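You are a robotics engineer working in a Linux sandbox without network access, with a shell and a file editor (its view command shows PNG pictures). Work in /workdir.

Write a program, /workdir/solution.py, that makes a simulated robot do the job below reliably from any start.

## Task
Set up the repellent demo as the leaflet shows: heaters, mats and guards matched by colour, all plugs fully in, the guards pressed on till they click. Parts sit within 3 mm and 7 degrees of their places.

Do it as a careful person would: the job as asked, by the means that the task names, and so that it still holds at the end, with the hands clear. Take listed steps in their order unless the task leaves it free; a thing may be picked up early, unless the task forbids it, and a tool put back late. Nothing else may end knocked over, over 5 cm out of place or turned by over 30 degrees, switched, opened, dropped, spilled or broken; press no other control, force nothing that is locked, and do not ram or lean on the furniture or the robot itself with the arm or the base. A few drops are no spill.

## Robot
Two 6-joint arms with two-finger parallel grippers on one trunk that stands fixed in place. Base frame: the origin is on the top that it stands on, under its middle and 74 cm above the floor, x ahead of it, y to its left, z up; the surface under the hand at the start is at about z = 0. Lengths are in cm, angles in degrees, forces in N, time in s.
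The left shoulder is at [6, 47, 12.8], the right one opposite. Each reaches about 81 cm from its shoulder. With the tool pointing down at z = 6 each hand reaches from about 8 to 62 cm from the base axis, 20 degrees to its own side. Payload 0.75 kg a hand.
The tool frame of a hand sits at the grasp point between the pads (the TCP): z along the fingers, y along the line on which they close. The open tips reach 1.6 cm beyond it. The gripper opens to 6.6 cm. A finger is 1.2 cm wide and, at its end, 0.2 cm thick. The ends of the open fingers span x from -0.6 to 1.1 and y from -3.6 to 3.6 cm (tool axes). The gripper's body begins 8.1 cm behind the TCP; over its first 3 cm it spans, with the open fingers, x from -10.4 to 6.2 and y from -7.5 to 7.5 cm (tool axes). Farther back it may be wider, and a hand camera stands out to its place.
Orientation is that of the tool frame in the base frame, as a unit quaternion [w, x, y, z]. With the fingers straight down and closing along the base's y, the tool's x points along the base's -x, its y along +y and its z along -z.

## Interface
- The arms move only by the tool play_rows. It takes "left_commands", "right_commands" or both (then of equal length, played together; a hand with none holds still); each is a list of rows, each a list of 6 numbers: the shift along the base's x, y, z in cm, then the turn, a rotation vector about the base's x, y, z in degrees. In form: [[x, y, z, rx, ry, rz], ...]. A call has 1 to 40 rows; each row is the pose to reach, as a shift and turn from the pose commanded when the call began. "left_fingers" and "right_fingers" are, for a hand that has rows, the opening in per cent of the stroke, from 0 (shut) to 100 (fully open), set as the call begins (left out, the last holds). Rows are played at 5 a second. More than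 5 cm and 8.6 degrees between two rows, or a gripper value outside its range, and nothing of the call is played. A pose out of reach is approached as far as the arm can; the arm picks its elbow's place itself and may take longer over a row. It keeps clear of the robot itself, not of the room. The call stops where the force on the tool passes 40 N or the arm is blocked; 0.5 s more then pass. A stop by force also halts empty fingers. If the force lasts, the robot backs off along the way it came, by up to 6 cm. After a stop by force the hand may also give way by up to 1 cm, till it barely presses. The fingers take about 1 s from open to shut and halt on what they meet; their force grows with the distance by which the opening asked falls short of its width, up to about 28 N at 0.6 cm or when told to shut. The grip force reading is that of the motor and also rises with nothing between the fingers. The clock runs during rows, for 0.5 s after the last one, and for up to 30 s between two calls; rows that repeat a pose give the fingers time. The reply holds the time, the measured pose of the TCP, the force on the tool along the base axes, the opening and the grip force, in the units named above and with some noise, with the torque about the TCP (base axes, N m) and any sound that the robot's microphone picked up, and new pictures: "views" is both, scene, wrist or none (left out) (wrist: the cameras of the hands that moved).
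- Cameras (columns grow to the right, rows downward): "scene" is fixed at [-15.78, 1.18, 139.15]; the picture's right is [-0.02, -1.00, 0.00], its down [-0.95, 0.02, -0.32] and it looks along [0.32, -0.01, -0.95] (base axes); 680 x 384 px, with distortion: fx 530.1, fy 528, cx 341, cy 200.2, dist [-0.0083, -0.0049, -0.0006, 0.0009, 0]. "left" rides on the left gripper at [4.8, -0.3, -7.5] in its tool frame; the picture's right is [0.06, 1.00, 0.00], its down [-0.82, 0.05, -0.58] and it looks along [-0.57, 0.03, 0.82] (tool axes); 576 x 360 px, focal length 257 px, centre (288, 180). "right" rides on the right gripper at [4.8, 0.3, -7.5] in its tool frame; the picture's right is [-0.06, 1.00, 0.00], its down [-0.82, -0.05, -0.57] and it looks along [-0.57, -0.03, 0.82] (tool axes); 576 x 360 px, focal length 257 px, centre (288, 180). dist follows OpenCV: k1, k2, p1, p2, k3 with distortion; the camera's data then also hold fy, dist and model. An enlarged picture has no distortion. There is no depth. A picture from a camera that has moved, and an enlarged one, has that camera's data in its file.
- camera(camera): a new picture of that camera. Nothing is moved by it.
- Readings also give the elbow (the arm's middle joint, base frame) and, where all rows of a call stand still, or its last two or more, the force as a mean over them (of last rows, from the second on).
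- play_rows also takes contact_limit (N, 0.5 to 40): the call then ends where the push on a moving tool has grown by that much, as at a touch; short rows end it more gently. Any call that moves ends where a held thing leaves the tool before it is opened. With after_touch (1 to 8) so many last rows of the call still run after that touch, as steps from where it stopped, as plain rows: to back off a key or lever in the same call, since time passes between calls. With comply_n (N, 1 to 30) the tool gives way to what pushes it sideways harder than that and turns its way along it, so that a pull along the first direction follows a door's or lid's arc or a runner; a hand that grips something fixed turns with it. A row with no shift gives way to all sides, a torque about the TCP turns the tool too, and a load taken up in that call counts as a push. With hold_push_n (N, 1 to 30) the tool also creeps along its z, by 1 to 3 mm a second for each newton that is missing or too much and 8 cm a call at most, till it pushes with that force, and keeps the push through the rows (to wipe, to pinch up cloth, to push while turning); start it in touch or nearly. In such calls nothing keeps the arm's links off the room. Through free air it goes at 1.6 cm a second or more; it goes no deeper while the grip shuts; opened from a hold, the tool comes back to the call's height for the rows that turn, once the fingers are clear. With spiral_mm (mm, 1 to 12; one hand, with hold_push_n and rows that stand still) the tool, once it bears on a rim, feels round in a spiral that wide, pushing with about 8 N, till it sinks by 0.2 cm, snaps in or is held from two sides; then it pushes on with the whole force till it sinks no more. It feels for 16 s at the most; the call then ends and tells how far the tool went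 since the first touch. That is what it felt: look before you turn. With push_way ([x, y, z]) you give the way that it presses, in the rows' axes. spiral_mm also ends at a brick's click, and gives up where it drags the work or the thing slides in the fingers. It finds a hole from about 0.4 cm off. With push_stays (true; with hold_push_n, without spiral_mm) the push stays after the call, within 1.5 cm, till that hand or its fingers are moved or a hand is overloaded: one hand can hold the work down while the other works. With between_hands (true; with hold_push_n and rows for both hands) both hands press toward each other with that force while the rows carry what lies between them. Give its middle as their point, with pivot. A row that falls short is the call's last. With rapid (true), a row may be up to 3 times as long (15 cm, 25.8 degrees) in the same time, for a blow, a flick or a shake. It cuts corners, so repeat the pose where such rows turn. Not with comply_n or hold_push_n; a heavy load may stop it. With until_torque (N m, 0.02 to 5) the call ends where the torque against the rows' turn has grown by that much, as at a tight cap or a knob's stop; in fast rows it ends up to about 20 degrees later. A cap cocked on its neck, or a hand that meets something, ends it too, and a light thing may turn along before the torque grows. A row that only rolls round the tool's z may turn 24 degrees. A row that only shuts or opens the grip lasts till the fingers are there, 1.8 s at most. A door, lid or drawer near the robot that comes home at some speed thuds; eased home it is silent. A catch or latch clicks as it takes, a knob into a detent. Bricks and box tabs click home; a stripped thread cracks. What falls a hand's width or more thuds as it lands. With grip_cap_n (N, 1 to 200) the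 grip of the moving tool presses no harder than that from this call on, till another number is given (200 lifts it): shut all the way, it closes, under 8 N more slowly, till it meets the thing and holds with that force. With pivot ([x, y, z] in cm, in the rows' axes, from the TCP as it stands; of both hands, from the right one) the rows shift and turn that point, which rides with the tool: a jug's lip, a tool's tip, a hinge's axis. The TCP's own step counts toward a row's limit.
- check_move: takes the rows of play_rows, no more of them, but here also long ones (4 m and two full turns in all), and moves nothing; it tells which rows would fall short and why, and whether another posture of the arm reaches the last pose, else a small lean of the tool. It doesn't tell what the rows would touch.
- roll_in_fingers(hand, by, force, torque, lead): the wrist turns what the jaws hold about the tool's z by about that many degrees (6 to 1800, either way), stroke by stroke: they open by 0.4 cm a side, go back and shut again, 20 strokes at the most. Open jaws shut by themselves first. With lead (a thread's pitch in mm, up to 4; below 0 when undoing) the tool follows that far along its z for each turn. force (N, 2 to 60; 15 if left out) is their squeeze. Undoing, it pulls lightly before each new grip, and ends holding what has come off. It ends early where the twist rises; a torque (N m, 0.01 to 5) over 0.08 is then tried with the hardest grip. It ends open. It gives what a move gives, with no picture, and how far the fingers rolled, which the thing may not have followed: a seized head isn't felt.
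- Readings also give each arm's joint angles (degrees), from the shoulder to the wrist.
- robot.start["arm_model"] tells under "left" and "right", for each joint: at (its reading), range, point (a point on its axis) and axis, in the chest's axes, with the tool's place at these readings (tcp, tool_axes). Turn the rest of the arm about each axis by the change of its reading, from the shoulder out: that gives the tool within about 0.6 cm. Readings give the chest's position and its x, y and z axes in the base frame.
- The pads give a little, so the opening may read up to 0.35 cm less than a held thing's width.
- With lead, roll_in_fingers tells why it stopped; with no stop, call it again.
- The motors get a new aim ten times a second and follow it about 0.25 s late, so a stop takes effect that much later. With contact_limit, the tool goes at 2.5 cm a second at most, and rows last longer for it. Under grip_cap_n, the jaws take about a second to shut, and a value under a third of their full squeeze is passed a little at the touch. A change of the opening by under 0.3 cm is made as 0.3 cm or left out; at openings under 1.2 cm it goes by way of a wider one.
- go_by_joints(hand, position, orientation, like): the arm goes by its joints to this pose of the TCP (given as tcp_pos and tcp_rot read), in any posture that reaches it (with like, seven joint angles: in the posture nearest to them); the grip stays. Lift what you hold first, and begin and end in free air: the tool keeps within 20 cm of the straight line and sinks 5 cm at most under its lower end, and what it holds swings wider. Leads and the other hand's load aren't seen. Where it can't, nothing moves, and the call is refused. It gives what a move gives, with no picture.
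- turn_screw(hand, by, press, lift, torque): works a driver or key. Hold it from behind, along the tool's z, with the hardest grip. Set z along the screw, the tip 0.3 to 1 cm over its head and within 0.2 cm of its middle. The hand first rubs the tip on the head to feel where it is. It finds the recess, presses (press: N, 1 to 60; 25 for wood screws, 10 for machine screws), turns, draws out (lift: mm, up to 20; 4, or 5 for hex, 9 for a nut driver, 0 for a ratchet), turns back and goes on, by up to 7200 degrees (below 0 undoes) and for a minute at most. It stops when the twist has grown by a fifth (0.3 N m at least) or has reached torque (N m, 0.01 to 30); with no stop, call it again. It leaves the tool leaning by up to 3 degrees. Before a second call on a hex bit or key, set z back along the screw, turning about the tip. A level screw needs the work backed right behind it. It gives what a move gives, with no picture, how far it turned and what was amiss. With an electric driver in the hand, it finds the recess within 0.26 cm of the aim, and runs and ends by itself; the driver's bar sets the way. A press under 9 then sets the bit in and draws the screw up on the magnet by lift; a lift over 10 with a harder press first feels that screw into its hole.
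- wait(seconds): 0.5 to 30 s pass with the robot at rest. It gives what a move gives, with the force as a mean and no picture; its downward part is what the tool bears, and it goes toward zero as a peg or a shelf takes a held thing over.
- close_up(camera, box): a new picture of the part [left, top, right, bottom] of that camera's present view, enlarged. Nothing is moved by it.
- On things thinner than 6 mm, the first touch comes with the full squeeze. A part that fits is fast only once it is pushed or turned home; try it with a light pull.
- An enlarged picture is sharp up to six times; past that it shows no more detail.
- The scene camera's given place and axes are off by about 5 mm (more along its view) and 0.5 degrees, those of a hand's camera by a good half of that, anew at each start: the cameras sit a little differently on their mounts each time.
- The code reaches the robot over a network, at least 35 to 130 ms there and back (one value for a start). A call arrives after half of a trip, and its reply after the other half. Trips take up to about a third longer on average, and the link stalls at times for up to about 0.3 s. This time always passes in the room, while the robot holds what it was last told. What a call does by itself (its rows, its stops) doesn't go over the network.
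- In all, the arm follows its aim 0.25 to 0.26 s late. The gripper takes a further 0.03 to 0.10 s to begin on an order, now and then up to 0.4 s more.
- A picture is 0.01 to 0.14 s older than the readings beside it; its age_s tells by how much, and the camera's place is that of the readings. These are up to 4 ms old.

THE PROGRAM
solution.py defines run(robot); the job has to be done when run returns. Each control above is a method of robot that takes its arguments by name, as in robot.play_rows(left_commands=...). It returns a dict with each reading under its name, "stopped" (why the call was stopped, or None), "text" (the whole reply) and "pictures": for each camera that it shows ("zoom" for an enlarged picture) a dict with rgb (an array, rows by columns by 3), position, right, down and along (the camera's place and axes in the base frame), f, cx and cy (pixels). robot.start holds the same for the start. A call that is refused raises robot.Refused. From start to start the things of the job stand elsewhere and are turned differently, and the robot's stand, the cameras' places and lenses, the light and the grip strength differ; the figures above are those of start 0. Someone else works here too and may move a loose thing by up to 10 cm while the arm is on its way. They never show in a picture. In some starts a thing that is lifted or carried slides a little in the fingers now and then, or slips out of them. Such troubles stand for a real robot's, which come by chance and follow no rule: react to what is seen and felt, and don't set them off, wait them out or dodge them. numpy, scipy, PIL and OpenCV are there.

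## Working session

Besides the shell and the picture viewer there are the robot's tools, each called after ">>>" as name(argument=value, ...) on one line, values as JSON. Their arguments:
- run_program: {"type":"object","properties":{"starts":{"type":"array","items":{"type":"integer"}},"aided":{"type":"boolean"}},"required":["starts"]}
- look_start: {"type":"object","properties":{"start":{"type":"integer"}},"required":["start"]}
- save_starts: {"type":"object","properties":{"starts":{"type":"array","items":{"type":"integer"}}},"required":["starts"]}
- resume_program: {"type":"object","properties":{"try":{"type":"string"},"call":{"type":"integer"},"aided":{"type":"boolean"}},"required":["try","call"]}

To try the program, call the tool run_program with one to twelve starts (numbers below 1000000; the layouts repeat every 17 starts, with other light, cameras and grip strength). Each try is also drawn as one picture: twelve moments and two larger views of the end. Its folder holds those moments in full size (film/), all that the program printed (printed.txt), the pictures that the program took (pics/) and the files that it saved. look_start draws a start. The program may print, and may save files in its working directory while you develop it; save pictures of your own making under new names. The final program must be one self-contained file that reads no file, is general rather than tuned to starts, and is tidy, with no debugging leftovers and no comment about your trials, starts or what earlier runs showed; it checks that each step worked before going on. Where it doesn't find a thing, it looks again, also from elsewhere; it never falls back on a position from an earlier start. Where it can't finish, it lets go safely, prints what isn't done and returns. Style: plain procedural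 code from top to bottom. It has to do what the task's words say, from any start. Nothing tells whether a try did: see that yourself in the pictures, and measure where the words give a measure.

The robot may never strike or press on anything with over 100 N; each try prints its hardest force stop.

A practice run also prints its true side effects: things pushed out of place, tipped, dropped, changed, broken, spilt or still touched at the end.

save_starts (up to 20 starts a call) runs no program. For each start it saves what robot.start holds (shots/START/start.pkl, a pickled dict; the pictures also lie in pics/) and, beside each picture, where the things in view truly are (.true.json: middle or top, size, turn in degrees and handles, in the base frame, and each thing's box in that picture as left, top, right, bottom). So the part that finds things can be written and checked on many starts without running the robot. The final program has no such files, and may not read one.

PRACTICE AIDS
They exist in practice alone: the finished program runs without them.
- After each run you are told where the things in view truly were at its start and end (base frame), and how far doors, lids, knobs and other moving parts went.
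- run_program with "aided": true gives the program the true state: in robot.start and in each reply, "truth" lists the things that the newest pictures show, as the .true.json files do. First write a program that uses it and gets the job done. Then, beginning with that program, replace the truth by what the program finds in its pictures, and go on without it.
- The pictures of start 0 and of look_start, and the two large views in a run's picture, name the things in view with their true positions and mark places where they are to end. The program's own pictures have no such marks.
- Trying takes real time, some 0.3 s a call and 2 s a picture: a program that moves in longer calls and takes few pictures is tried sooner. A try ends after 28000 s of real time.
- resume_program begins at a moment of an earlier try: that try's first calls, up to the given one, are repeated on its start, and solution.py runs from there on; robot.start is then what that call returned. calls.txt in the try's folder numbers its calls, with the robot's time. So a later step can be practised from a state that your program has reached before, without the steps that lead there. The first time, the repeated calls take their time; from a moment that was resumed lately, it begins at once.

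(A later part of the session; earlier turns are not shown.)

```bash
cd /workdir && cat src/20_vision.py src/30_kin.py src/33_room.py
```

```text
# ---------------------------------------------------------------- pictures

def make_view(picture, pose):
    """A picture, freed of distortion and colour cast, with a map for each colour and the camera's pose."""
    rgb = picture["rgb"]
    f, fy, cx, cy = picture["f"], picture.get("fy", picture["f"]), picture["cx"] - 0.5, picture["cy"] - 0.5
    if "dist" in picture:
        K = np.array([[f, 0, cx], [0, fy, cy], [0, 0, 1]])
        rgb = cv2.undistort(rgb, K, np.array(picture["dist"], float))
    rgb = rgb.astype(np.float32)
    pixels = rgb[::3, ::3].reshape(-1, 3)
    high, low = pixels.max(1), pixels.min(1)
    neutral = pixels[(high - low < 0.27 * high) & (high > 70)]
    rgb /= np.median(neutral, 0) if len(neutral) > 100 else 120.0
    smooth = cv2.GaussianBlur(rgb, (0, 0), 0.7)
    light = smooth.mean(2)
    chroma = (smooth - light[..., None]) / (light[..., None] + 0.04)
    strength = np.linalg.norm(chroma, axis=2)
    maps = []
    for tint in TINTS.values():
        own = (np.array(tint) - np.mean(tint)) / (np.mean(tint) + 0.04)
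        share = chroma @ (own / (own @ own)).astype(np.float32)
        hue = share * np.linalg.norm(own) / (strength + 0.01)
        maps.append(np.clip((share - 0.2) / 0.5, 0, 1) * np.clip((hue - 0.72) / 0.13, 0, 1))
    plain = 1 - np.max(maps, 0)
    maps += [plain * np.clip((light - 0.45) / 0.4, 0, 1), plain * np.clip((1.0 - light) / 0.3, 0, 1),
             plain * np.clip((0.6 - light) / 0.3, 0, 1), np.ones_like(light)]
    return {"rgb": rgb, "light": light, "maps": np.array(maps, np.float32), "focal": np.array([f, fy]),
            "centre": np.array([cx, cy]), "pose": pose, "blind": np.zeros(light.shape, np.uint8)}


def camera_pose(picture):
    T = frame(picture["right"], picture["down"], picture["along"], picture["position"])
    return pose_of(six_of(T))


def project(view, points):
    local = apply(inv(view["pose"]), points)
    return local[..., :2] / np.maximum(local[..., 2:], 0.3) * view["focal"] + view["centre"]


def rays(view, pixels):
    flat = (np.asarray(pixels, float) - view["centre"]) / view["focal"]
    return np.concatenate([flat, np.ones_like(flat[..., :1])], -1) @ view["pose"][:3, :3].T


def on_level(view, pixels, height):
    """Where the pixels' rays meet the given height."""
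    way, eye = rays(view, pixels), view["pose"][:3, 3]
    return eye + way * (height - eye[2]) / np.minimum(way[..., 2:], -1e-3)


def sample(image, pixels):
    pixels = pixels.astype(np.float32)
    return cv2.remap(image, pixels[..., 0], pixels[..., 1], cv2.INTER_LINEAR, borderMode=cv2.BORDER_REPLICATE)


def in_sight(view, pixels, border=3):
    """Which pixels lie in the picture and clear of its blind parts."""
    height, width = view["blind"].shape
    inside = ((pixels >= border) & (pixels < [width - border, height - border])).all(-1)
    index = np.where(inside[..., None], pixels, 0).astype(int)
    return inside & (view["blind"][index[..., 1], index[..., 0]] == 0)


def shadowed(b, points, eye, grow):
    """Which points the box hides from the eye."""
    way = eye - points
    way[np.abs(way) < 1e-9] = 1e-9
    half = np.maximum(b["half"] + grow, 0.01)
    low, high = (b["middle"] - half - points) / way, (b["middle"] + half - points) / way
    enter, leave = np.minimum(low, high).max(1), np.maximum(low, high).min(1)
    return (leave > np.maximum(enter, 0)) & (enter < 1)


def visible_edges(model, T, view, others=()):
    """The model's edge samples that show in the view: their pixels, normals and how they move with the pose."""
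    to_camera = inv(view["pose"]) @ T
    eye = inv(to_camera)[:3, 3]
    sight = unit(model["point"] - eye)
    first, second = (model["first"] * sight).sum(1), (model["second"] * sight).sum(1)
    kind = model["kind"]
    rim = (kind <= SHARP) & (first * second < 0)
    crease = (kind == SHARP) & (first < -0.15) & (second < -0.15)
    index = np.flatnonzero(rim | crease | ((kind >= PATCH) & (first < -0.2)))
    out = unit(np.cross(model["along"][index], sight[index]))
    outward = model["second"][index] + model["first"][index] * (kind[index, None] <= SHARP)
    out *= np.where((out * outward).sum(1) < 0, -1, 1)[:, None]
    points = model["point"][index] + model["radius"][index, None] * out
    local = apply(to_camera, points)
    pixels = project(view, apply(T, points))
    keep = (local[:, 2] > 2) & in_sight(view, pixels)
    for owner, b in enumerate(model["boxes"]):
        keep &= (model["owner"][index] == owner) | ~shadowed(b, points, eye, -0.02 - 0.1 * b["radius"])
    for other, pose in others:
        to_other = inv(pose) @ T
        for b in other["boxes"]:
            keep &= ~shadowed(b, apply(to_other, points), apply(to_other, eye), -0.02)
    index, points, local, pixels, out = index[keep], points[keep], local[keep], pixels[keep], out[keep]
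    lens = np.zeros((len(index), 2, 3))
    lens[:, 0, 0] = lens[:, 1, 1] = 1
    lens[:, :, 2] = -local[:, :2] / local[:, 2:]
    lens = (lens * view["focal"][:, None] / local[:, 2, None, None]) @ to_camera[:3, :3]
    tangent = unit(np.einsum("nij,nj->ni", lens, model["along"][index]))
    normal = tangent[:, ::-1] * [1, -1]
    normal *= np.where(np.einsum("ni,nij,nj->n", normal, lens, out) < 0, -1, 1)[:, None]
    slope = np.einsum("ni,nij->nj", normal, lens)
    return {"index": index, "pixel": pixels, "normal": normal, "tangent": tangent, "crease": crease[index],
            "slope": np.hstack([slope, np.radians(np.cross(points, slope))])}


def edge_scores(model, edges, view, reach):
    """Across each edge sample: the offsets in pixels, and how well the picture shows that edge at each."""
    offsets = np.arange(-reach - 3, reach + 3.1, 0.5)
    line = edges["pixel"][:, None] + offsets[:, None] * edges["normal"][:, None]
    aside = edges["tangent"][:, None]
    rgb = sum(sample(view["rgb"], line + s * aside) for s in (-1.5, 0, 1.5)) / 3
    rgb = cv2.GaussianBlur(rgb, (7, 1), 1.0)
    colour = model["colour"][edges["index"]]
    own = np.zeros(line.shape[:2], np.float32)
    for c in np.unique(colour):
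        own[colour == c] = sample(view["maps"][c], line[colour == c])

    def at(values, step):
        return values[:, 6 + step:values.shape[1] - 6 + step]

    light = rgb.mean(2)
    base = cv2.blur(light, (13, 1))[:, 6:-6] + 0.15
    rise = np.linalg.norm(at(rgb, 1) - at(rgb, -1), axis=2) / base
    inner, outer = at(own, -4), at(own, 4)
    score = rise / (rise + 0.12) * inner * (0.45 + 0.55 * np.clip(inner - outer, 0, 1))
    plain = colour >= len(TINTS)
    darker = (at(light, -3) < at(light, 3)) == (colour != COLOURS.index("white"))[:, None]
    score = np.where(plain[:, None], rise / (rise + 0.12) * inner * np.where(darker, 1.0, 0.5), score)
    score = np.where(edges["crease"][:, None], 0.6 * rise / (rise + 0.12) * np.minimum(inner, outer), score)
    dip = np.maximum(np.minimum(at(light, -4), at(light, 4)) - at(light, 0), 0) / base
    drawn = (model["kind"][edges["index"]] == LINE)[:, None]
    score = np.where(drawn, dip / (dip + 0.04) * np.minimum(at(own, -6), at(own, 6)), score)
    rise = np.where(drawn, at(light, -4) + at(light, 4) - 2 * at(light, 0), rise)
    before, here, after = rise[:, :-2], rise[:, 1:-1], rise[:, 2:]
    peak = (here > before) & (here >= after) & in_sight(view, line[:, 7:-7], 2)
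    exact = offsets[7:-7] + 0.25 * (before - after) / np.minimum(before - 2 * here + after, -1e-6) * peak
    return exact, score[:, 1:-1] * peak


def fit(model, T, views, slack, reaches=(12, 6, 3), others=(), prior=None):
    """Lay the model's edges on the views, starting at pose T.

    slack is how far (three shifts, three turns, in the thing's own axes) the pose may lie from the prior.
    Gives the pose, the share of its visible edges that were found, their number, and the pose's spread.
    """
    prior = T if prior is None else prior
    stiffness = np.diag(1 / np.square(np.asarray(slack, float)))
    result = {"pose": T, "share": 0.0, "count": 0, "spread": np.asarray(slack, float)}
    for reach in reaches:
        seen = [(visible_edges(model, T, view, others), view) for view in views]
        seen = [(edges, *edge_scores(model, edges, view, reach)) for edges, view in seen if len(edges["index"])]
        if not seen:
            return result
        slope = np.vstack([edges["slope"] for edges, _, _ in seen])
        offsets, scores = np.vstack([s[1] for s in seen]), np.vstack([s[2] for s in seen])
        rows = np.arange(len(slope))
        astray = six_of(inv(prior) @ T)
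        step = np.zeros(6)
        for width in np.geomspace(0.7 * reach, 0.25 * reach, 8):
            miss = offsets - (slope @ step)[:, None]
            merit = scores ** 2 / (1 + (miss / width) ** 2) ** 2
            best = merit.argmax(1)
            weight = merit[rows, best] / (1 + width ** 2)
            normal = slope.T @ (weight[:, None] * slope) + stiffness
            step = np.linalg.solve(normal, slope.T @ (weight * offsets[rows, best]) - stiffness @ astray)
        T = T @ pose_of(step)
        miss = offsets - (slope @ step)[:, None]
        found = (np.minimum(scores / 0.4, 1) / (1 + (miss / 1.3) ** 4)).max(1)
        result = {"pose": T, "share": found.mean(), "count": found.sum(), "spread": np.sqrt(np.diag(np.linalg.inv(normal)))}
    return result


def slide(model, T, view, reach, others=()):
    """Turn the pose about the camera, by up to so many pixels, to where its edges meet the picture's best."""
    edges = visible_edges(model, T, view, others)
    if len(edges["index"]) < 8:
        return T
    offsets, scores = edge_scores(model, edges, view, reach)
    scores = cv2.GaussianBlur(cv2.dilate(scores.astype(np.float32), np.ones((1, 9))), (13, 1), 3)
    rows = np.arange(len(scores))[::1 + len(scores) // 400]
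    local = apply(inv(view["pose"]) @ T, model["point"][edges["index"][rows]])
    flat = local[:, :2] / local[:, 2:]
    flow = edges["normal"][rows] + flat * (flat * edges["normal"][rows]).sum(1, keepdims=True)
    steps = np.arange(-reach, reach + 1, 2.0)
    moves = np.array(list(itertools.product(steps, steps)))
    column = np.clip(np.round(2 * (moves @ flow.T + reach) - 1), 0, scores.shape[1] - 1).astype(int)
    du, dv = moves[scores[rows, column].sum(1).argmax()] / view["focal"]
    return view["pose"] @ turn([-dv, du, 0], np.degrees(1)) @ inv(view["pose"]) @ T


# ---------------------------------------------------------------- the arms' geometry

STATE = {}
ARMS = {hand: {} for hand in HANDS}
JOINT_AXES = (Z, Y, Y, Z, Y, Z)
STICTION = np.array([0.2, 1.1, 0.45, 0.25, 0.25, 0.25])
STIFFNESS = np.array([150, 300, 300, 35, 105, 25])
JOINT_RANGE = np.array([[-170, 170], [-88, 77], [26, 163], [-168, 168], [14, 121], [-168, 168]])


def forward(hand, joints):
    """The tool's pose at these joint angles."""
    arm = ARMS[hand]
    T = shift(*arm["shoulder"])
    for axis, degrees, length in zip(JOINT_AXES, joints, arm["links"]):
        T = T @ turn(axis, degrees) @ shift(z=length)
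    return T


def inverse(hand, T):
    """The joint angles, elbow up, that bring the tool to this pose or as near as they can."""
    arm = ARMS[hand]
    _, upper, fore, _, _, tool = arm["links"]
    wrist = T[:3, 3] - tool * T[:3, 2] - arm["shoulder"]
    bend = np.arccos(np.clip((wrist @ wrist - upper ** 2 - fore ** 2) / (2 * upper * fore), -1, 1))
    lean = np.arctan2(np.hypot(*wrist[:2]), wrist[2]) - np.arctan2(fore * np.sin(bend), upper + fore * np.cos(bend))
    waist = np.arctan2(wrist[1], wrist[0])
    R = (turn(Y, -np.degrees(lean + bend)) @ turn(Z, -np.degrees(waist)) @ T)[:3, :3]
    return np.degrees([waist, lean, bend, np.arctan2(R[1, 2], R[0, 2]), np.arccos(np.clip(R[2, 2], -1, 1)),
                       np.arctan2(R[2, 1], -R[2, 0])])


def true_pose(hand, joints):
    """Where the tool truly is when the motors read these angles."""
    arm = ARMS[hand]
    return forward(hand, joints + arm["bias"][:6]) @ shift(*arm["bias"][6:])


def joints_for(hand, T):
    """What the motors have to read for the tool to be truly at this pose."""
    arm = ARMS[hand]
    return inverse(hand, T @ shift(*-arm["bias"][6:])) - arm["bias"][:6]


def spare(joints):
    """How many degrees the tightest joint has to spare, with the wrist kept well off the waist's axis."""
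    return min((joints - JOINT_RANGE[:, 0]).min(), (JOINT_RANGE[:, 1] - joints).min(), 2 * joints[1] + joints[2] - 24)


def leeway(hand, T):
    """Below zero, the pose is out of reach."""
    return spare(joints_for(hand, T))


def read_pose(reply, hand):
    w, x, y, z = reply[hand + "_tcp_rot"]
    return frame(*Rotation.from_quat([x, y, z, w]).as_matrix().T, reply[hand + "_tcp_pos"])


def note(reply):
    """Keep what a reply tells about the arms."""
    for hand, arm in ARMS.items():
        if hand + "_tcp_pos" in reply:
            arm["read"] = read_pose(reply, hand)
            joints = inverse(hand, arm["read"])
            arm["drag"] = np.clip(arm["drag"] - joints + arm.get("joints", joints), -STICTION, STICTION)
            arm["joints"] = joints
            arm["opening"] = reply[hand + "_gripper_width"]
            arm["force"] = np.array(reply[hand + "_ft_force"], float)
    return reply


def tool_pose(hand):
    return true_pose(hand, ARMS[hand]["joints"])


def set_up(robot):
    STATE.update(robot=robot, things={}, leads={}, done=[])
    start = robot.start
    for hand, arm in ARMS.items():
        model = start["arm_model"][hand]
        shoulder, elbow, wrist, tcp = np.array([model["point"][1], model["point"][3], model["point"][5], model["tcp"]])
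        upper, fore, tool = np.linalg.norm([elbow - shoulder, wrist - elbow, tcp - wrist], axis=1)
        arm.update(shoulder=shoulder + start["chest position"], links=(0, upper, fore, 0, 0, tool), bias=np.zeros(9),
                   aim=read_pose(start, hand), mount=np.eye(4), drag=np.zeros(6), load=None)
    note(start)


# ---------------------------------------------------------------- keeping clear

FINGER = np.vstack(
    [np.linspace((x, 0.12, 1.48, 0.13), (wide, 0.7, -1.2, 0.55), 7) for x, wide in ((-0.05, -0.8), (0.68, 1.0))]
    + [np.linspace((x * 0.55, 0.85, -1.9, 0.7), (x, 1.25, -4.9, 1.15), 4) for x in (-1.5, 1.9)]
    + [np.linspace((-1.5, 1.2, -6.6, 1.2), (1.6, 1.2, -6.6, 1.2), 3)])
PALM = np.vstack(
    [np.linspace((x, -6.4, -9.4, 1.4), (x, 6.4, -9.4, 1.4), 9) for x in (-1.4, 1.4)]
    + [np.linspace((0, y, -11.5, 3.2), (0, y, -20, 3.2), 4) for y in (-1, 1)]
    + [np.linspace((x, -1.2, z, 1.5), (x, 1.2, z, 1.5), 2)
       for x, z in ((4.9, -8.6), (4.2, -10.5), (-4.5, -13), (-7.3, -12.2), (-9.4, -11), (-10, -12.7), (-7.8, -13.6))])


def hand_balls(opening):
    """Balls (x, y, z, radius) that fill the gripper, in the tool's frame."""
    finger = FINGER + [0, opening / 2, 0, 0]
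    return np.vstack([finger, finger * [1, -1, 1, 1], PALM])


def placed(T, balls):
    return np.column_stack([apply(T, balls[:, :3]), balls[:, 3]])


def thing_balls(name):
    """Balls along the edges of a thing, in its own frame."""
    model = MODELS[name]
    edges = np.column_stack([model["point"], model["radius"]])[model["owner"] >= 0]
    return edges[::1 + len(edges) // 70]


def arm_balls(hand, joints):
    """Balls along the upper arm and the forearm."""
    shoulder, links = ARMS[hand]["shoulder"], ARMS[hand]["links"]
    waist, lean, bend = np.radians(joints[:3])
    out = np.array([np.cos(waist), np.sin(waist), 0])
    elbow = shoulder + links[1] * (np.sin(lean) * out + np.cos(lean) * Z)
    wrist = elbow + links[2] * (np.sin(lean + bend) * out + np.cos(lean + bend) * Z)
    return np.vstack([np.linspace([*shoulder, 5.5], [*elbow, 5.5], 6), np.linspace([*elbow, 4.5], [*wrist, 4], 7)[1:]])


def boxes_of(models, balls=()):
    """Posed models and balls as one table of rounded boxes."""
    boxes = [(shift(*-b["middle"]) @ inv(T), b["half"] - b["radius"], b["radius"]) for model, T in models for b in model["boxes"]]
    boxes += [(shift(-x, -y, -z), np.zeros(3), radius) for x, y, z, radius in balls]
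    into, half, radius = (np.array(column) for column in zip(*boxes))
    return {"turn": into[:, :3, :3].reshape(-1, 3).T, "shift": into[:, :3, 3].ravel(), "half": half.ravel(), "radius": radius}


def surroundings(hand, skip=(), alone=False):
    """All that the hand has to keep clear of; alone, the other arm is left out."""
    models = [(ROOM, np.eye(4))] + [(MODELS[name], T) for name, T in STATE["things"].items() if name not in skip]
    other = HANDS[hand == "left"]
    balls = np.vstack([arm_balls(other, ARMS[other]["joints"])[2:], placed(tool_pose(other), np.array([[-1, 0, -9, 11]]))])
    return boxes_of(models, [] if alone else balls + [0, 0, 0, 2])


def clearances(balls, room, table=0.0):
    """How far each ball is from the table and from the nearest box."""
    beyond = np.maximum(np.abs(balls[:, :3] @ room["turn"] + room["shift"]) - room["half"], 0) ** 2
    nearest = (np.sqrt(beyond[:, 0::3] + beyond[:, 1::3] + beyond[:, 2::3]) - room["radius"]).min(1)
    return np.minimum(nearest, balls[:, 2] - table) - balls[:, 3]


def arm_clearance(hand, joints, balls, room):
    """The least room that is left round the forearm and the given balls of the tool."""
    links = arm_balls(hand, joints)
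    tool = placed(true_pose(hand, joints), balls)
    own = np.linalg.norm(tool[:, None, :3] - links[:5, :3], axis=2) - tool[:, 3:] - links[:5, 3]
    return min(clearances(np.vstack([tool, links[6:]]), room).min(), own.min())


def moving_balls(hand):
    """The gripper as it is now, with what it holds."""
    arm = ARMS[hand]
    balls = hand_balls(arm["opening"])
    return np.vstack([balls, placed(arm["grip"], thing_balls(arm["load"]))]) if arm["load"] else balls


def lifted(hand, joints, height):
    """Joint angles with the tool so much higher, drawn in where it would be out of reach."""
    T = raised(true_pose(hand, joints), height)
    if leeway(hand, T) > 0:
        return joints_for(hand, T)
    drawn_in = joints - [0, 1.1 * height, 0, 0, 0, 0]
    return drawn_in if spare(drawn_in) > -5 else joints


def route(hand, goal, margin=3.0):
    """Joint angles to pass through on a free way to the goal, or None."""
    start, end = ARMS[hand]["joints"], joints_for(hand, goal)
    room, balls = surroundings(hand), moving_balls(hand)
    ends = [(true_pose(hand, q), arm_clearance(hand, q, balls, room)) for q in (start, end)]

    def free(a, b):
        for q in np.linspace(a, b, 2 + int(np.abs((b - a) * [1, 1, 1, 0.4, 0.5, 0.3]).max() / 1.5))[1:]:
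            T = true_pose(hand, q)
            need = min([margin] + [left - 0.15 + 0.2 * np.linalg.norm(T[:3, 3] - end_pose[:3, 3]) for end_pose, left in ends])
            if arm_clearance(hand, q, balls, room) < need:
                return False
        return True

    ups = {h: lifted(hand, start, h) if h else start for h in (0, 4, 9, 15, 22)}
    downs = {h: lifted(hand, end, h) if h else end for h in ups}
    ups = {h: q for h, q in ups.items() if free(start, q)}
    downs = {h: q for h, q in downs.items() if free(q, end)}
    pairs = sorted(itertools.product(ups, downs), key=sum)
    for up, down in pairs:
        if free(ups[up], downs[down]):
            return [ups[up], downs[down], end]
    for (up, down), lean, bend in itertools.product(pairs[::-3], (-10, -25, 15), (80, 105)):
        between = np.r_[(start[0] + end[0]) / 2, lean, bend, (start[3:] + end[3:]) / 2]
        if free(ups[up], between) and free(between, downs[down]):
            return [ups[up], between, downs[down], end]
    return None
```

```bash
cd /workdir && cat src/35_move.py src/40_look.py
```

```text
# ---------------------------------------------------------------- moving

class Trouble(Exception):
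    """A step did not go as planned."""


def play(hand, poses, opening=None, **options):
    """Command the tool through a list of poses, given as the motors would read them."""
    arm = ARMS[hand]
    if opening is not None:
        options[hand + "_fingers"] = float(np.clip(100 * opening / 6.6, 0, 100))
    options[hand + "_commands"] = [row_between(arm["aim"], T).tolist() for T in poses]
    reply = STATE["robot"].play_rows(**options)
    arm["drag"] = arm["drag"] + inverse(hand, poses[-1]) - aimed(hand)
    note(reply)
    if "out of reach" in reply["text"]:
        reply["stopped"] = "out of reach"
    arm["aim"] = arm["read"] if reply["stopped"] or "hold_push_n" in options else poses[-1]
    return reply


def aimed(hand):
    return inverse(hand, ARMS[hand]["aim"])


def rest(hand):
    """In free air, the arm is commanded to where it is, but for the lag of its joints in their friction."""
    arm = ARMS[hand]
    arm["aim"] = forward(hand, arm["joints"] + arm["drag"])


def follow(hand, path, pace=1.0, **options):
    """Go through a list of joint angles in free air, in rows that are short enough."""
    here, rows, lead = aimed(hand), [], ARMS[hand]["drag"]
    for before, joints in zip([ARMS[hand]["joints"]] + path, path):
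        lead = np.clip(lead + joints - before, -STICTION, STICTION)
        goal = joints + lead
        poses = [forward(hand, q) for q in np.linspace(here, goal, 7)]
        length, twist = 6 * np.max([gap(a, b) for a, b in zip(poses, poses[1:])], axis=0)
        count = int(max(length / 3.2, twist / 6.5, np.abs(goal - here).max() / 9) / pace) + 1
        rows += [forward(hand, q) for q in np.linspace(here, goal, count + 1)[1:]]
        here = goal
    for first in range(0, len(rows), 40):
        reply = play(hand, rows[first:first + 40], **options)
        if reply["stopped"]:
            raise Trouble(f"the {hand} arm was stopped: {reply['stopped']}")
    ARMS[hand]["drag"] = lead
    rest(hand)
    return reply


def travel(hand, goal, pace=1.0, **options):
    """Take the tool to a pose, round whatever is in the way."""
    way = route(hand, goal) or route(hand, goal, 1.5)
    if way is None:
        raise Trouble(f"the {hand} arm has no free way")
    return follow(hand, way, pace, **options)


def park(hand):
    """Take the arm out of the way, unless it is there."""
    joints = np.array([35 if hand == "left" else -35, -25, 105, 0, 90, 0])
    if np.abs(ARMS[hand]["joints"] - joints).max() > 4:
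        travel(hand, true_pose(hand, joints))


def glide(hand, goal, pace=0.5, **options):
    """Take the tool to a pose in a straight line."""
    start = tool_pose(hand)
    row = row_between(start, goal)
    count = int(max(np.linalg.norm(row[:3]) / 1.5, np.linalg.norm(row[3:]) / 5)) + 1
    return follow(hand, [joints_for(hand, moved(start, row * k / count)) for k in range(1, count + 1)], pace, **options)


def nudge(hand, row, point, lead=0.0, **options):
    """Add a small shift and turn of a point of the tool to the command, and a share of the joints' friction."""
    arm = ARMS[hand]
    goal = moved(tool_pose(hand) @ shift(*point), row) @ shift(*-np.array(point))
    step = joints_for(hand, goal) - arm["joints"]
    step += lead * np.clip(np.abs(step) / (0.5 * STICTION), 0, 1) * (np.sign(step) * STICTION - arm["drag"])
    start = aimed(hand)
    count = 1 + int(max(np.array(gap(arm["aim"], forward(hand, start + step))) / [0.7, 2]))
    reply = play(hand, [forward(hand, q) for q in np.linspace(start, start + step, count + 1)[1:]], **options)
    if reply["stopped"]:
        raise Trouble(f"the {hand} arm was stopped: {reply['stopped']}")
    return reply


def miss_at(hand, goal, point):
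    """How far a point of the tool, and the tool's turn, are from where the goal has them."""
    return row_between(tool_pose(hand) @ shift(*point), goal @ shift(*point))


def set_fingers(hand, opening, **options):
    return play(hand, [ARMS[hand]["aim"]] * 3, opening, **options)


def settle(hand, goal, point, within=0.08, steps=7):
    """Bring a point of the tool to where the goal has it, by small steps against the joints' friction."""
    for _ in range(steps):
        miss = miss_at(hand, goal, point)
        if np.linalg.norm(miss[:3]) < within and np.linalg.norm(miss[3:]) < 12 * within:
            break
        nudge(hand, miss * [0.7, 0.7, 0.7, 0.5, 0.5, 0.5], point, 0.4)


def give(hand, point, force):
    """How far the joints' commands have to go on for a point of the tool to press with this much more force."""
    joints = ARMS[hand]["joints"]
    arms = [apply(forward(hand, joints + step), point) - apply(forward(hand, joints), point) for step in 0.1 * np.eye(6)]
    return np.degrees(np.degrees(10 * np.array(arms)) / 100 @ force / STIFFNESS)


def bear(hand, point, force):
    """Change the command toward where a point of the tool, held by what it touches, presses down with this force."""
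    lacking = np.clip(ARMS[hand]["force"] - force * Z, -8, 8) * [0.5, 0.5, 0.85]
    reply = play(hand, [forward(hand, aimed(hand) + share * give(hand, point, lacking)) for share in (0.5, 1)])
    if reply["stopped"]:
        raise Trouble(f"the {hand} arm was stopped: {reply['stopped']}")
    return reply

# ---------------------------------------------------------------- looking

def hand_view(hand, picture):
    """A hand camera's picture as a view from where that camera truly is."""
    arm = ARMS[hand]
    tool = tool_pose(hand)
    on_tool = inv(arm["read"]) @ camera_pose(picture)
    view = make_view(picture, tool @ arm["mount"] @ on_tool)
    mask_fingers(view, tool, arm["opening"])
    view["tool"] = tool
    return view


def frame_box(view, points, margin):
    """The part of a full view that holds these points, in the view's own proportions and enlarged six times at most."""
    size = np.array(view["blind"].shape[::-1])
    pixels = np.clip(project(view, points), 0, size)
    share = np.clip(((np.ptp(pixels, axis=0) + 2 * margin) / size).max(), 1 / 6, 1)
    corner = np.clip((pixels.max(0) + pixels.min(0) - share * size) / 2, 0, (1 - share) * size)
    return [int(round(value)) for value in (*corner, *(corner + share * size))]


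def look(camera, points=None, margin=10):
    """A new view from the scene camera or a hand's camera: all of it, or enlarged on the given points."""
    robot = STATE["robot"]
    if camera != "scene":
        note(robot.wait(seconds=0.5))
    if points is None:
        picture = robot.camera(camera=camera)["pictures"][camera]
    else:
        picture = robot.close_up(camera=camera, box=frame_box(expected_view(camera), points, margin))["pictures"]["zoom"]
    view = make_view(picture, STATE["scene"]["pose"]) if camera == "scene" else hand_view(camera, picture)
    view["robot"] = robot_balls(camera)
    return view


def robot_balls(camera):
    """Balls that cover the robot as this camera sees it."""
    balls = [np.linspace((0, 0, 3, 6), (-1, 0, 12, 3), 3)]
    for hand, arm in ARMS.items():
        balls += [arm_balls(hand, arm["joints"])[:6 if hand == camera else None], [[*arm["shoulder"][:2], 3, 11]]]
        balls += [placed(tool_pose(hand), np.array([[0, 3, -1.5, 3.5], [0, -3, -1.5, 3.5], [-2, 0, -11, 9], [0, 0, -19, 5]]))] * (hand != camera)
    return np.vstack(balls)


def expected_view(camera):
    """A camera's geometry as it stands now, without taking a picture."""
    return STATE["scene"] if camera == "scene" else view_from(camera, tool_pose(camera))


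def view_from(hand, T):
    """The geometry of a hand's camera with the tool at this pose."""
    return {**ARMS[hand]["lens"], "pose": T @ ARMS[hand]["eye"]}


def viewpoints(hand, target, distance, leans, rolls=(0,)):
    """Reachable and free poses of the tool from which its camera sees a point beyond the fingers, the nearest first."""
    room, balls, found = surroundings(hand), moving_balls(hand), []
    for lean, yaw, roll in itertools.product(leans, range(0, 360, 24), rolls):
        camera = shift(*target) @ turn(Z, yaw) @ turn(X, 180 - lean) @ shift(z=-distance) @ turn(Z, roll) @ turn(X, -14)
        T = camera @ inv(ARMS[hand]["eye"])
        if leeway(hand, T) > 3 and arm_clearance(hand, joints_for(hand, T), balls, room) > 2.5:
            found.append(T)
    return sorted(found, key=lambda T: np.linalg.norm(joints_for(hand, T) - ARMS[hand]["joints"]))


def calibrate_mount(hand, picture):
    """Find how the hand's camera truly sits, from the open fingers in its picture."""
    arm = ARMS[hand]
    on_tool = inv(arm["read"]) @ camera_pose(picture)
    view = make_view(picture, on_tool)
    fingers = finger_outline(arm["opening"])
    starts = [slide(fingers, shift(z=depth), view, 20) for depth in (-0.35, 0, 0.35)]
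    found = max((fit(fingers, T, [view], (0.3, 0.3, 0.3, 0.2, 0.2, 0.2), prior=np.eye(4)) for T in starts), key=lambda r: r["share"])
    if found["share"] > arm.get("mount_share", 0):
        mask_fingers(view, found["pose"], arm["opening"])
        arm.update(mount=inv(found["pose"]), mount_share=found["share"], eye=inv(found["pose"]) @ on_tool,
                   lens={key: view[key] for key in ("focal", "centre", "blind")})


def place_board(view, guess, rough=False, others=()):
    """The board's pose in a view; from a rough guess it is also sought along its length."""
    if not rough:
        found = fit(BOARD, guess, [view], (0.5, 0.5, 0.5, 1, 1, 1), (10, 5, 3), others)
        if found["share"] > 0.8:
            return found
    found = fit(BOARD, slide(BOARD, guess, view, 40, others), [view], (3, 3, 3, 5, 5, 5), (24, 12, 6, 3), others)
    for _ in range(2):
        if found["share"] < 0.88:
            tries = [fit(BOARD, found["pose"] @ shift(x), [view], (1, 1, 1, 3, 3, 3), (8, 6, 3), others)
                     for x in (-3, -2, -1.3, -0.6, 0, 0.6, 1.3, 2, 3)]
            found = max([found] + tries, key=lambda r: r["share"])
    return found


def search_board(view):
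    """Find the board anywhere on the table by its green field, white strip and coloured labels."""
    spots = [(x, y, BOARD_TOP, 3) for x in np.linspace(-16.8, 16.8, 9) for y in (5, -3.4, -7)]
    spots += [(x, y, STRIP_TOP, 4) for x in np.linspace(-14, 14, 8) for y in (-1.4, 1.4)]
    spots += [(SOCKETS[name] + x, -5.3, BOARD_TOP, k) for k, name in enumerate(SCENTS) for x in (-2, -1, 0, 1, 2)]
    spots = np.array(spots)
    maps = [cv2.blur(cv2.dilate(m, np.ones((3, 3))), (5, 5)) for m in view["maps"][:5]]
    grid = np.array(list(itertools.product(np.arange(15, 55, 1.0), np.arange(-35, 35, 1.0), [0])))
    best = []
    for yaw in range(-140, -39, 4):
        pixels = project(view, grid[:, None] + apply(turn(Z, yaw), spots[:, :3]))
        score = sum(sample(maps[k], pixels[:, spots[:, 3] == k]).sum(1) for k in range(5))
        best.append((score.max(), shift(*grid[score.argmax()]) @ turn(Z, yaw)))
    best.sort(key=lambda item: -item[0])
    return max((fit(BOARD, T, [view], (2, 2, 1, 1, 1, 5), (8, 5, 3)) for _, T in best[:3]), key=lambda r: r["count"])


def calibrate_arms(sightings, guess):
    """From the hand cameras' poses relative to the board: the board's place and each arm's standing joint errors."""
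    spread = np.r_[1.0, 1.0, 0.7, np.tile([0.8, 0.6, 0.8, 3, 3, 3, 0.15, 0.1, 0.25], 2)]

    def misses(x):
        board = shift(x[0], x[1]) @ guess @ turn(Z, x[2])
        for k, hand in enumerate(HANDS):
            ARMS[hand]["bias"] = x[3 + 9 * k:12 + 9 * k]
        rows = [row_between(true_pose(hand, joints), board @ seen @ inv(ARMS[hand]["eye"])) for hand, joints, seen in sightings]
        return np.r_[(np.array(rows) / [0.07, 0.07, 0.07, 0.2, 0.2, 0.2]).ravel(), x / spread]

    x = least_squares(misses, np.zeros(21), loss="soft_l1", diff_step=None, x_scale=spread).x
    STATE["things"]["board"] = shift(x[0], x[1]) @ guess @ turn(Z, x[2])
    return np.abs(misses(x)[:-21]).reshape(-1, 6).max(1)


def calibrate():
    """Find the board, and learn from it how the arms and the scene camera truly stand."""
    robot, things = STATE["robot"], STATE["things"]
    things["unseen"] = np.eye(4)
    for hand in HANDS:
        calibrate_mount(hand, robot.start["pictures"][hand])
        park(hand)
    picture = robot.camera(camera="scene")["pictures"]["scene"]
    STATE["scene"] = make_view(picture, camera_pose(picture))
    guess = level(search_board(STATE["scene"])["pose"], 0)
    sightings = []
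    for hand, side in zip(HANDS, (-1, 1)):
        choices = [T for x, distance in ((5, 24), (8, 29), (3, 31))
                   for T in viewpoints(hand, apply(guess, (side * x, -1, 3)), distance, (10, 30, 45))]
        visited, mine = [ARMS[hand]["joints"]], []
        while choices and len(mine) < 6 and len(visited) < 12:
            novelty = [min(np.linalg.norm((joints_for(hand, T) - q) * [1, 1, 1, 1, 1, 0.5]) for q in visited) for T in choices]
            travel(hand, choices.pop(np.argmax(novelty)))
            note(robot.wait(seconds=0.5))
            visited.append(ARMS[hand]["joints"])
            picture = robot.camera(camera=hand)["pictures"][hand]
            calibrate_mount(hand, picture)
            view = hand_view(hand, picture)
            found = place_board(view, guess, rough=True)
            if found["share"] > 0.75:
                mine.append((ARMS[hand]["joints"], inv(found["pose"]) @ view["pose"]))
                calibrate_arms(sightings + [(hand, *m) for m in mine], guess)
        sightings += [(hand, *m) for m in mine]
        park(hand)
    calibrate_arms(sightings, guess)
    view = look("scene", apply(things["board"], BOARD["point"]), 15)
    found = place_board(view, things["board"], rough=True)
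    found = fit(BOARD, found["pose"], [view], (0.3, 0.3, 0.3, 0.1, 0.1, 0.1), (6, 3), prior=things["board"])
    STATE["scene"]["pose"] = things["board"] @ inv(found["pose"]) @ view["pose"]


def look_from(hand, choices, points=None, margin=10):
    """Go to the first of the poses that there is a way to, and take a view of the points."""
    for T in choices[:6]:
        way = route(hand, T)
        if way:
            follow(hand, way)
            return [look(hand, points, margin)]
    return []


def well_seen(hand, T, points):
    """Which of the points the hand's camera would see from this pose of the tool, near enough and from above."""
    view = view_from(hand, T)
    eye = view["pose"][:3, 3]
    hidden = np.any([shadowed(b, points, eye, 0) for b in ROOM["boxes"]], 0)
    return in_sight(view, project(view, points), 15) & (np.linalg.norm(points - eye, axis=1) < min(62, 1.6 * eye[2])) & ~hidden


def overview():
    """Views of the whole table, from both hands and from the scene camera."""
    table = np.array(list(itertools.product(range(0, 61, 4), range(-64, 65, 4), [2])), float)
    wanted, views = np.ones(len(table)), []
    for hand, side in zip(HANDS, (1, -1)):
        aims = np.array(list(itertools.product((15, 30, 45), (0, 20 * side, 40 * side)))) + RANDOM.uniform(-5, 5, (9, 2))
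        choices = [T for x, y in aims for T in viewpoints(hand, (x, y, 0), 45, (10, 30))]
        sees = np.array([well_seen(hand, T, table) for T in choices], float) * np.where(side * table[:, 1] > -8, 1, 0.2)
        for _ in range(5):
            order = np.argsort(-sees @ wanted)
            views += look_from(hand, [choices[k] for k in order])
            wanted[well_seen(hand, tool_pose(hand), table)] *= 0.25
        park(hand)
    for x, y in itertools.product((15, 45), (44, 0, -44)):
        views.append(look("scene", [(x + a, y + b, 0) for a in (-16, 16) for b in (-23, 23)], 2))
    return views
```

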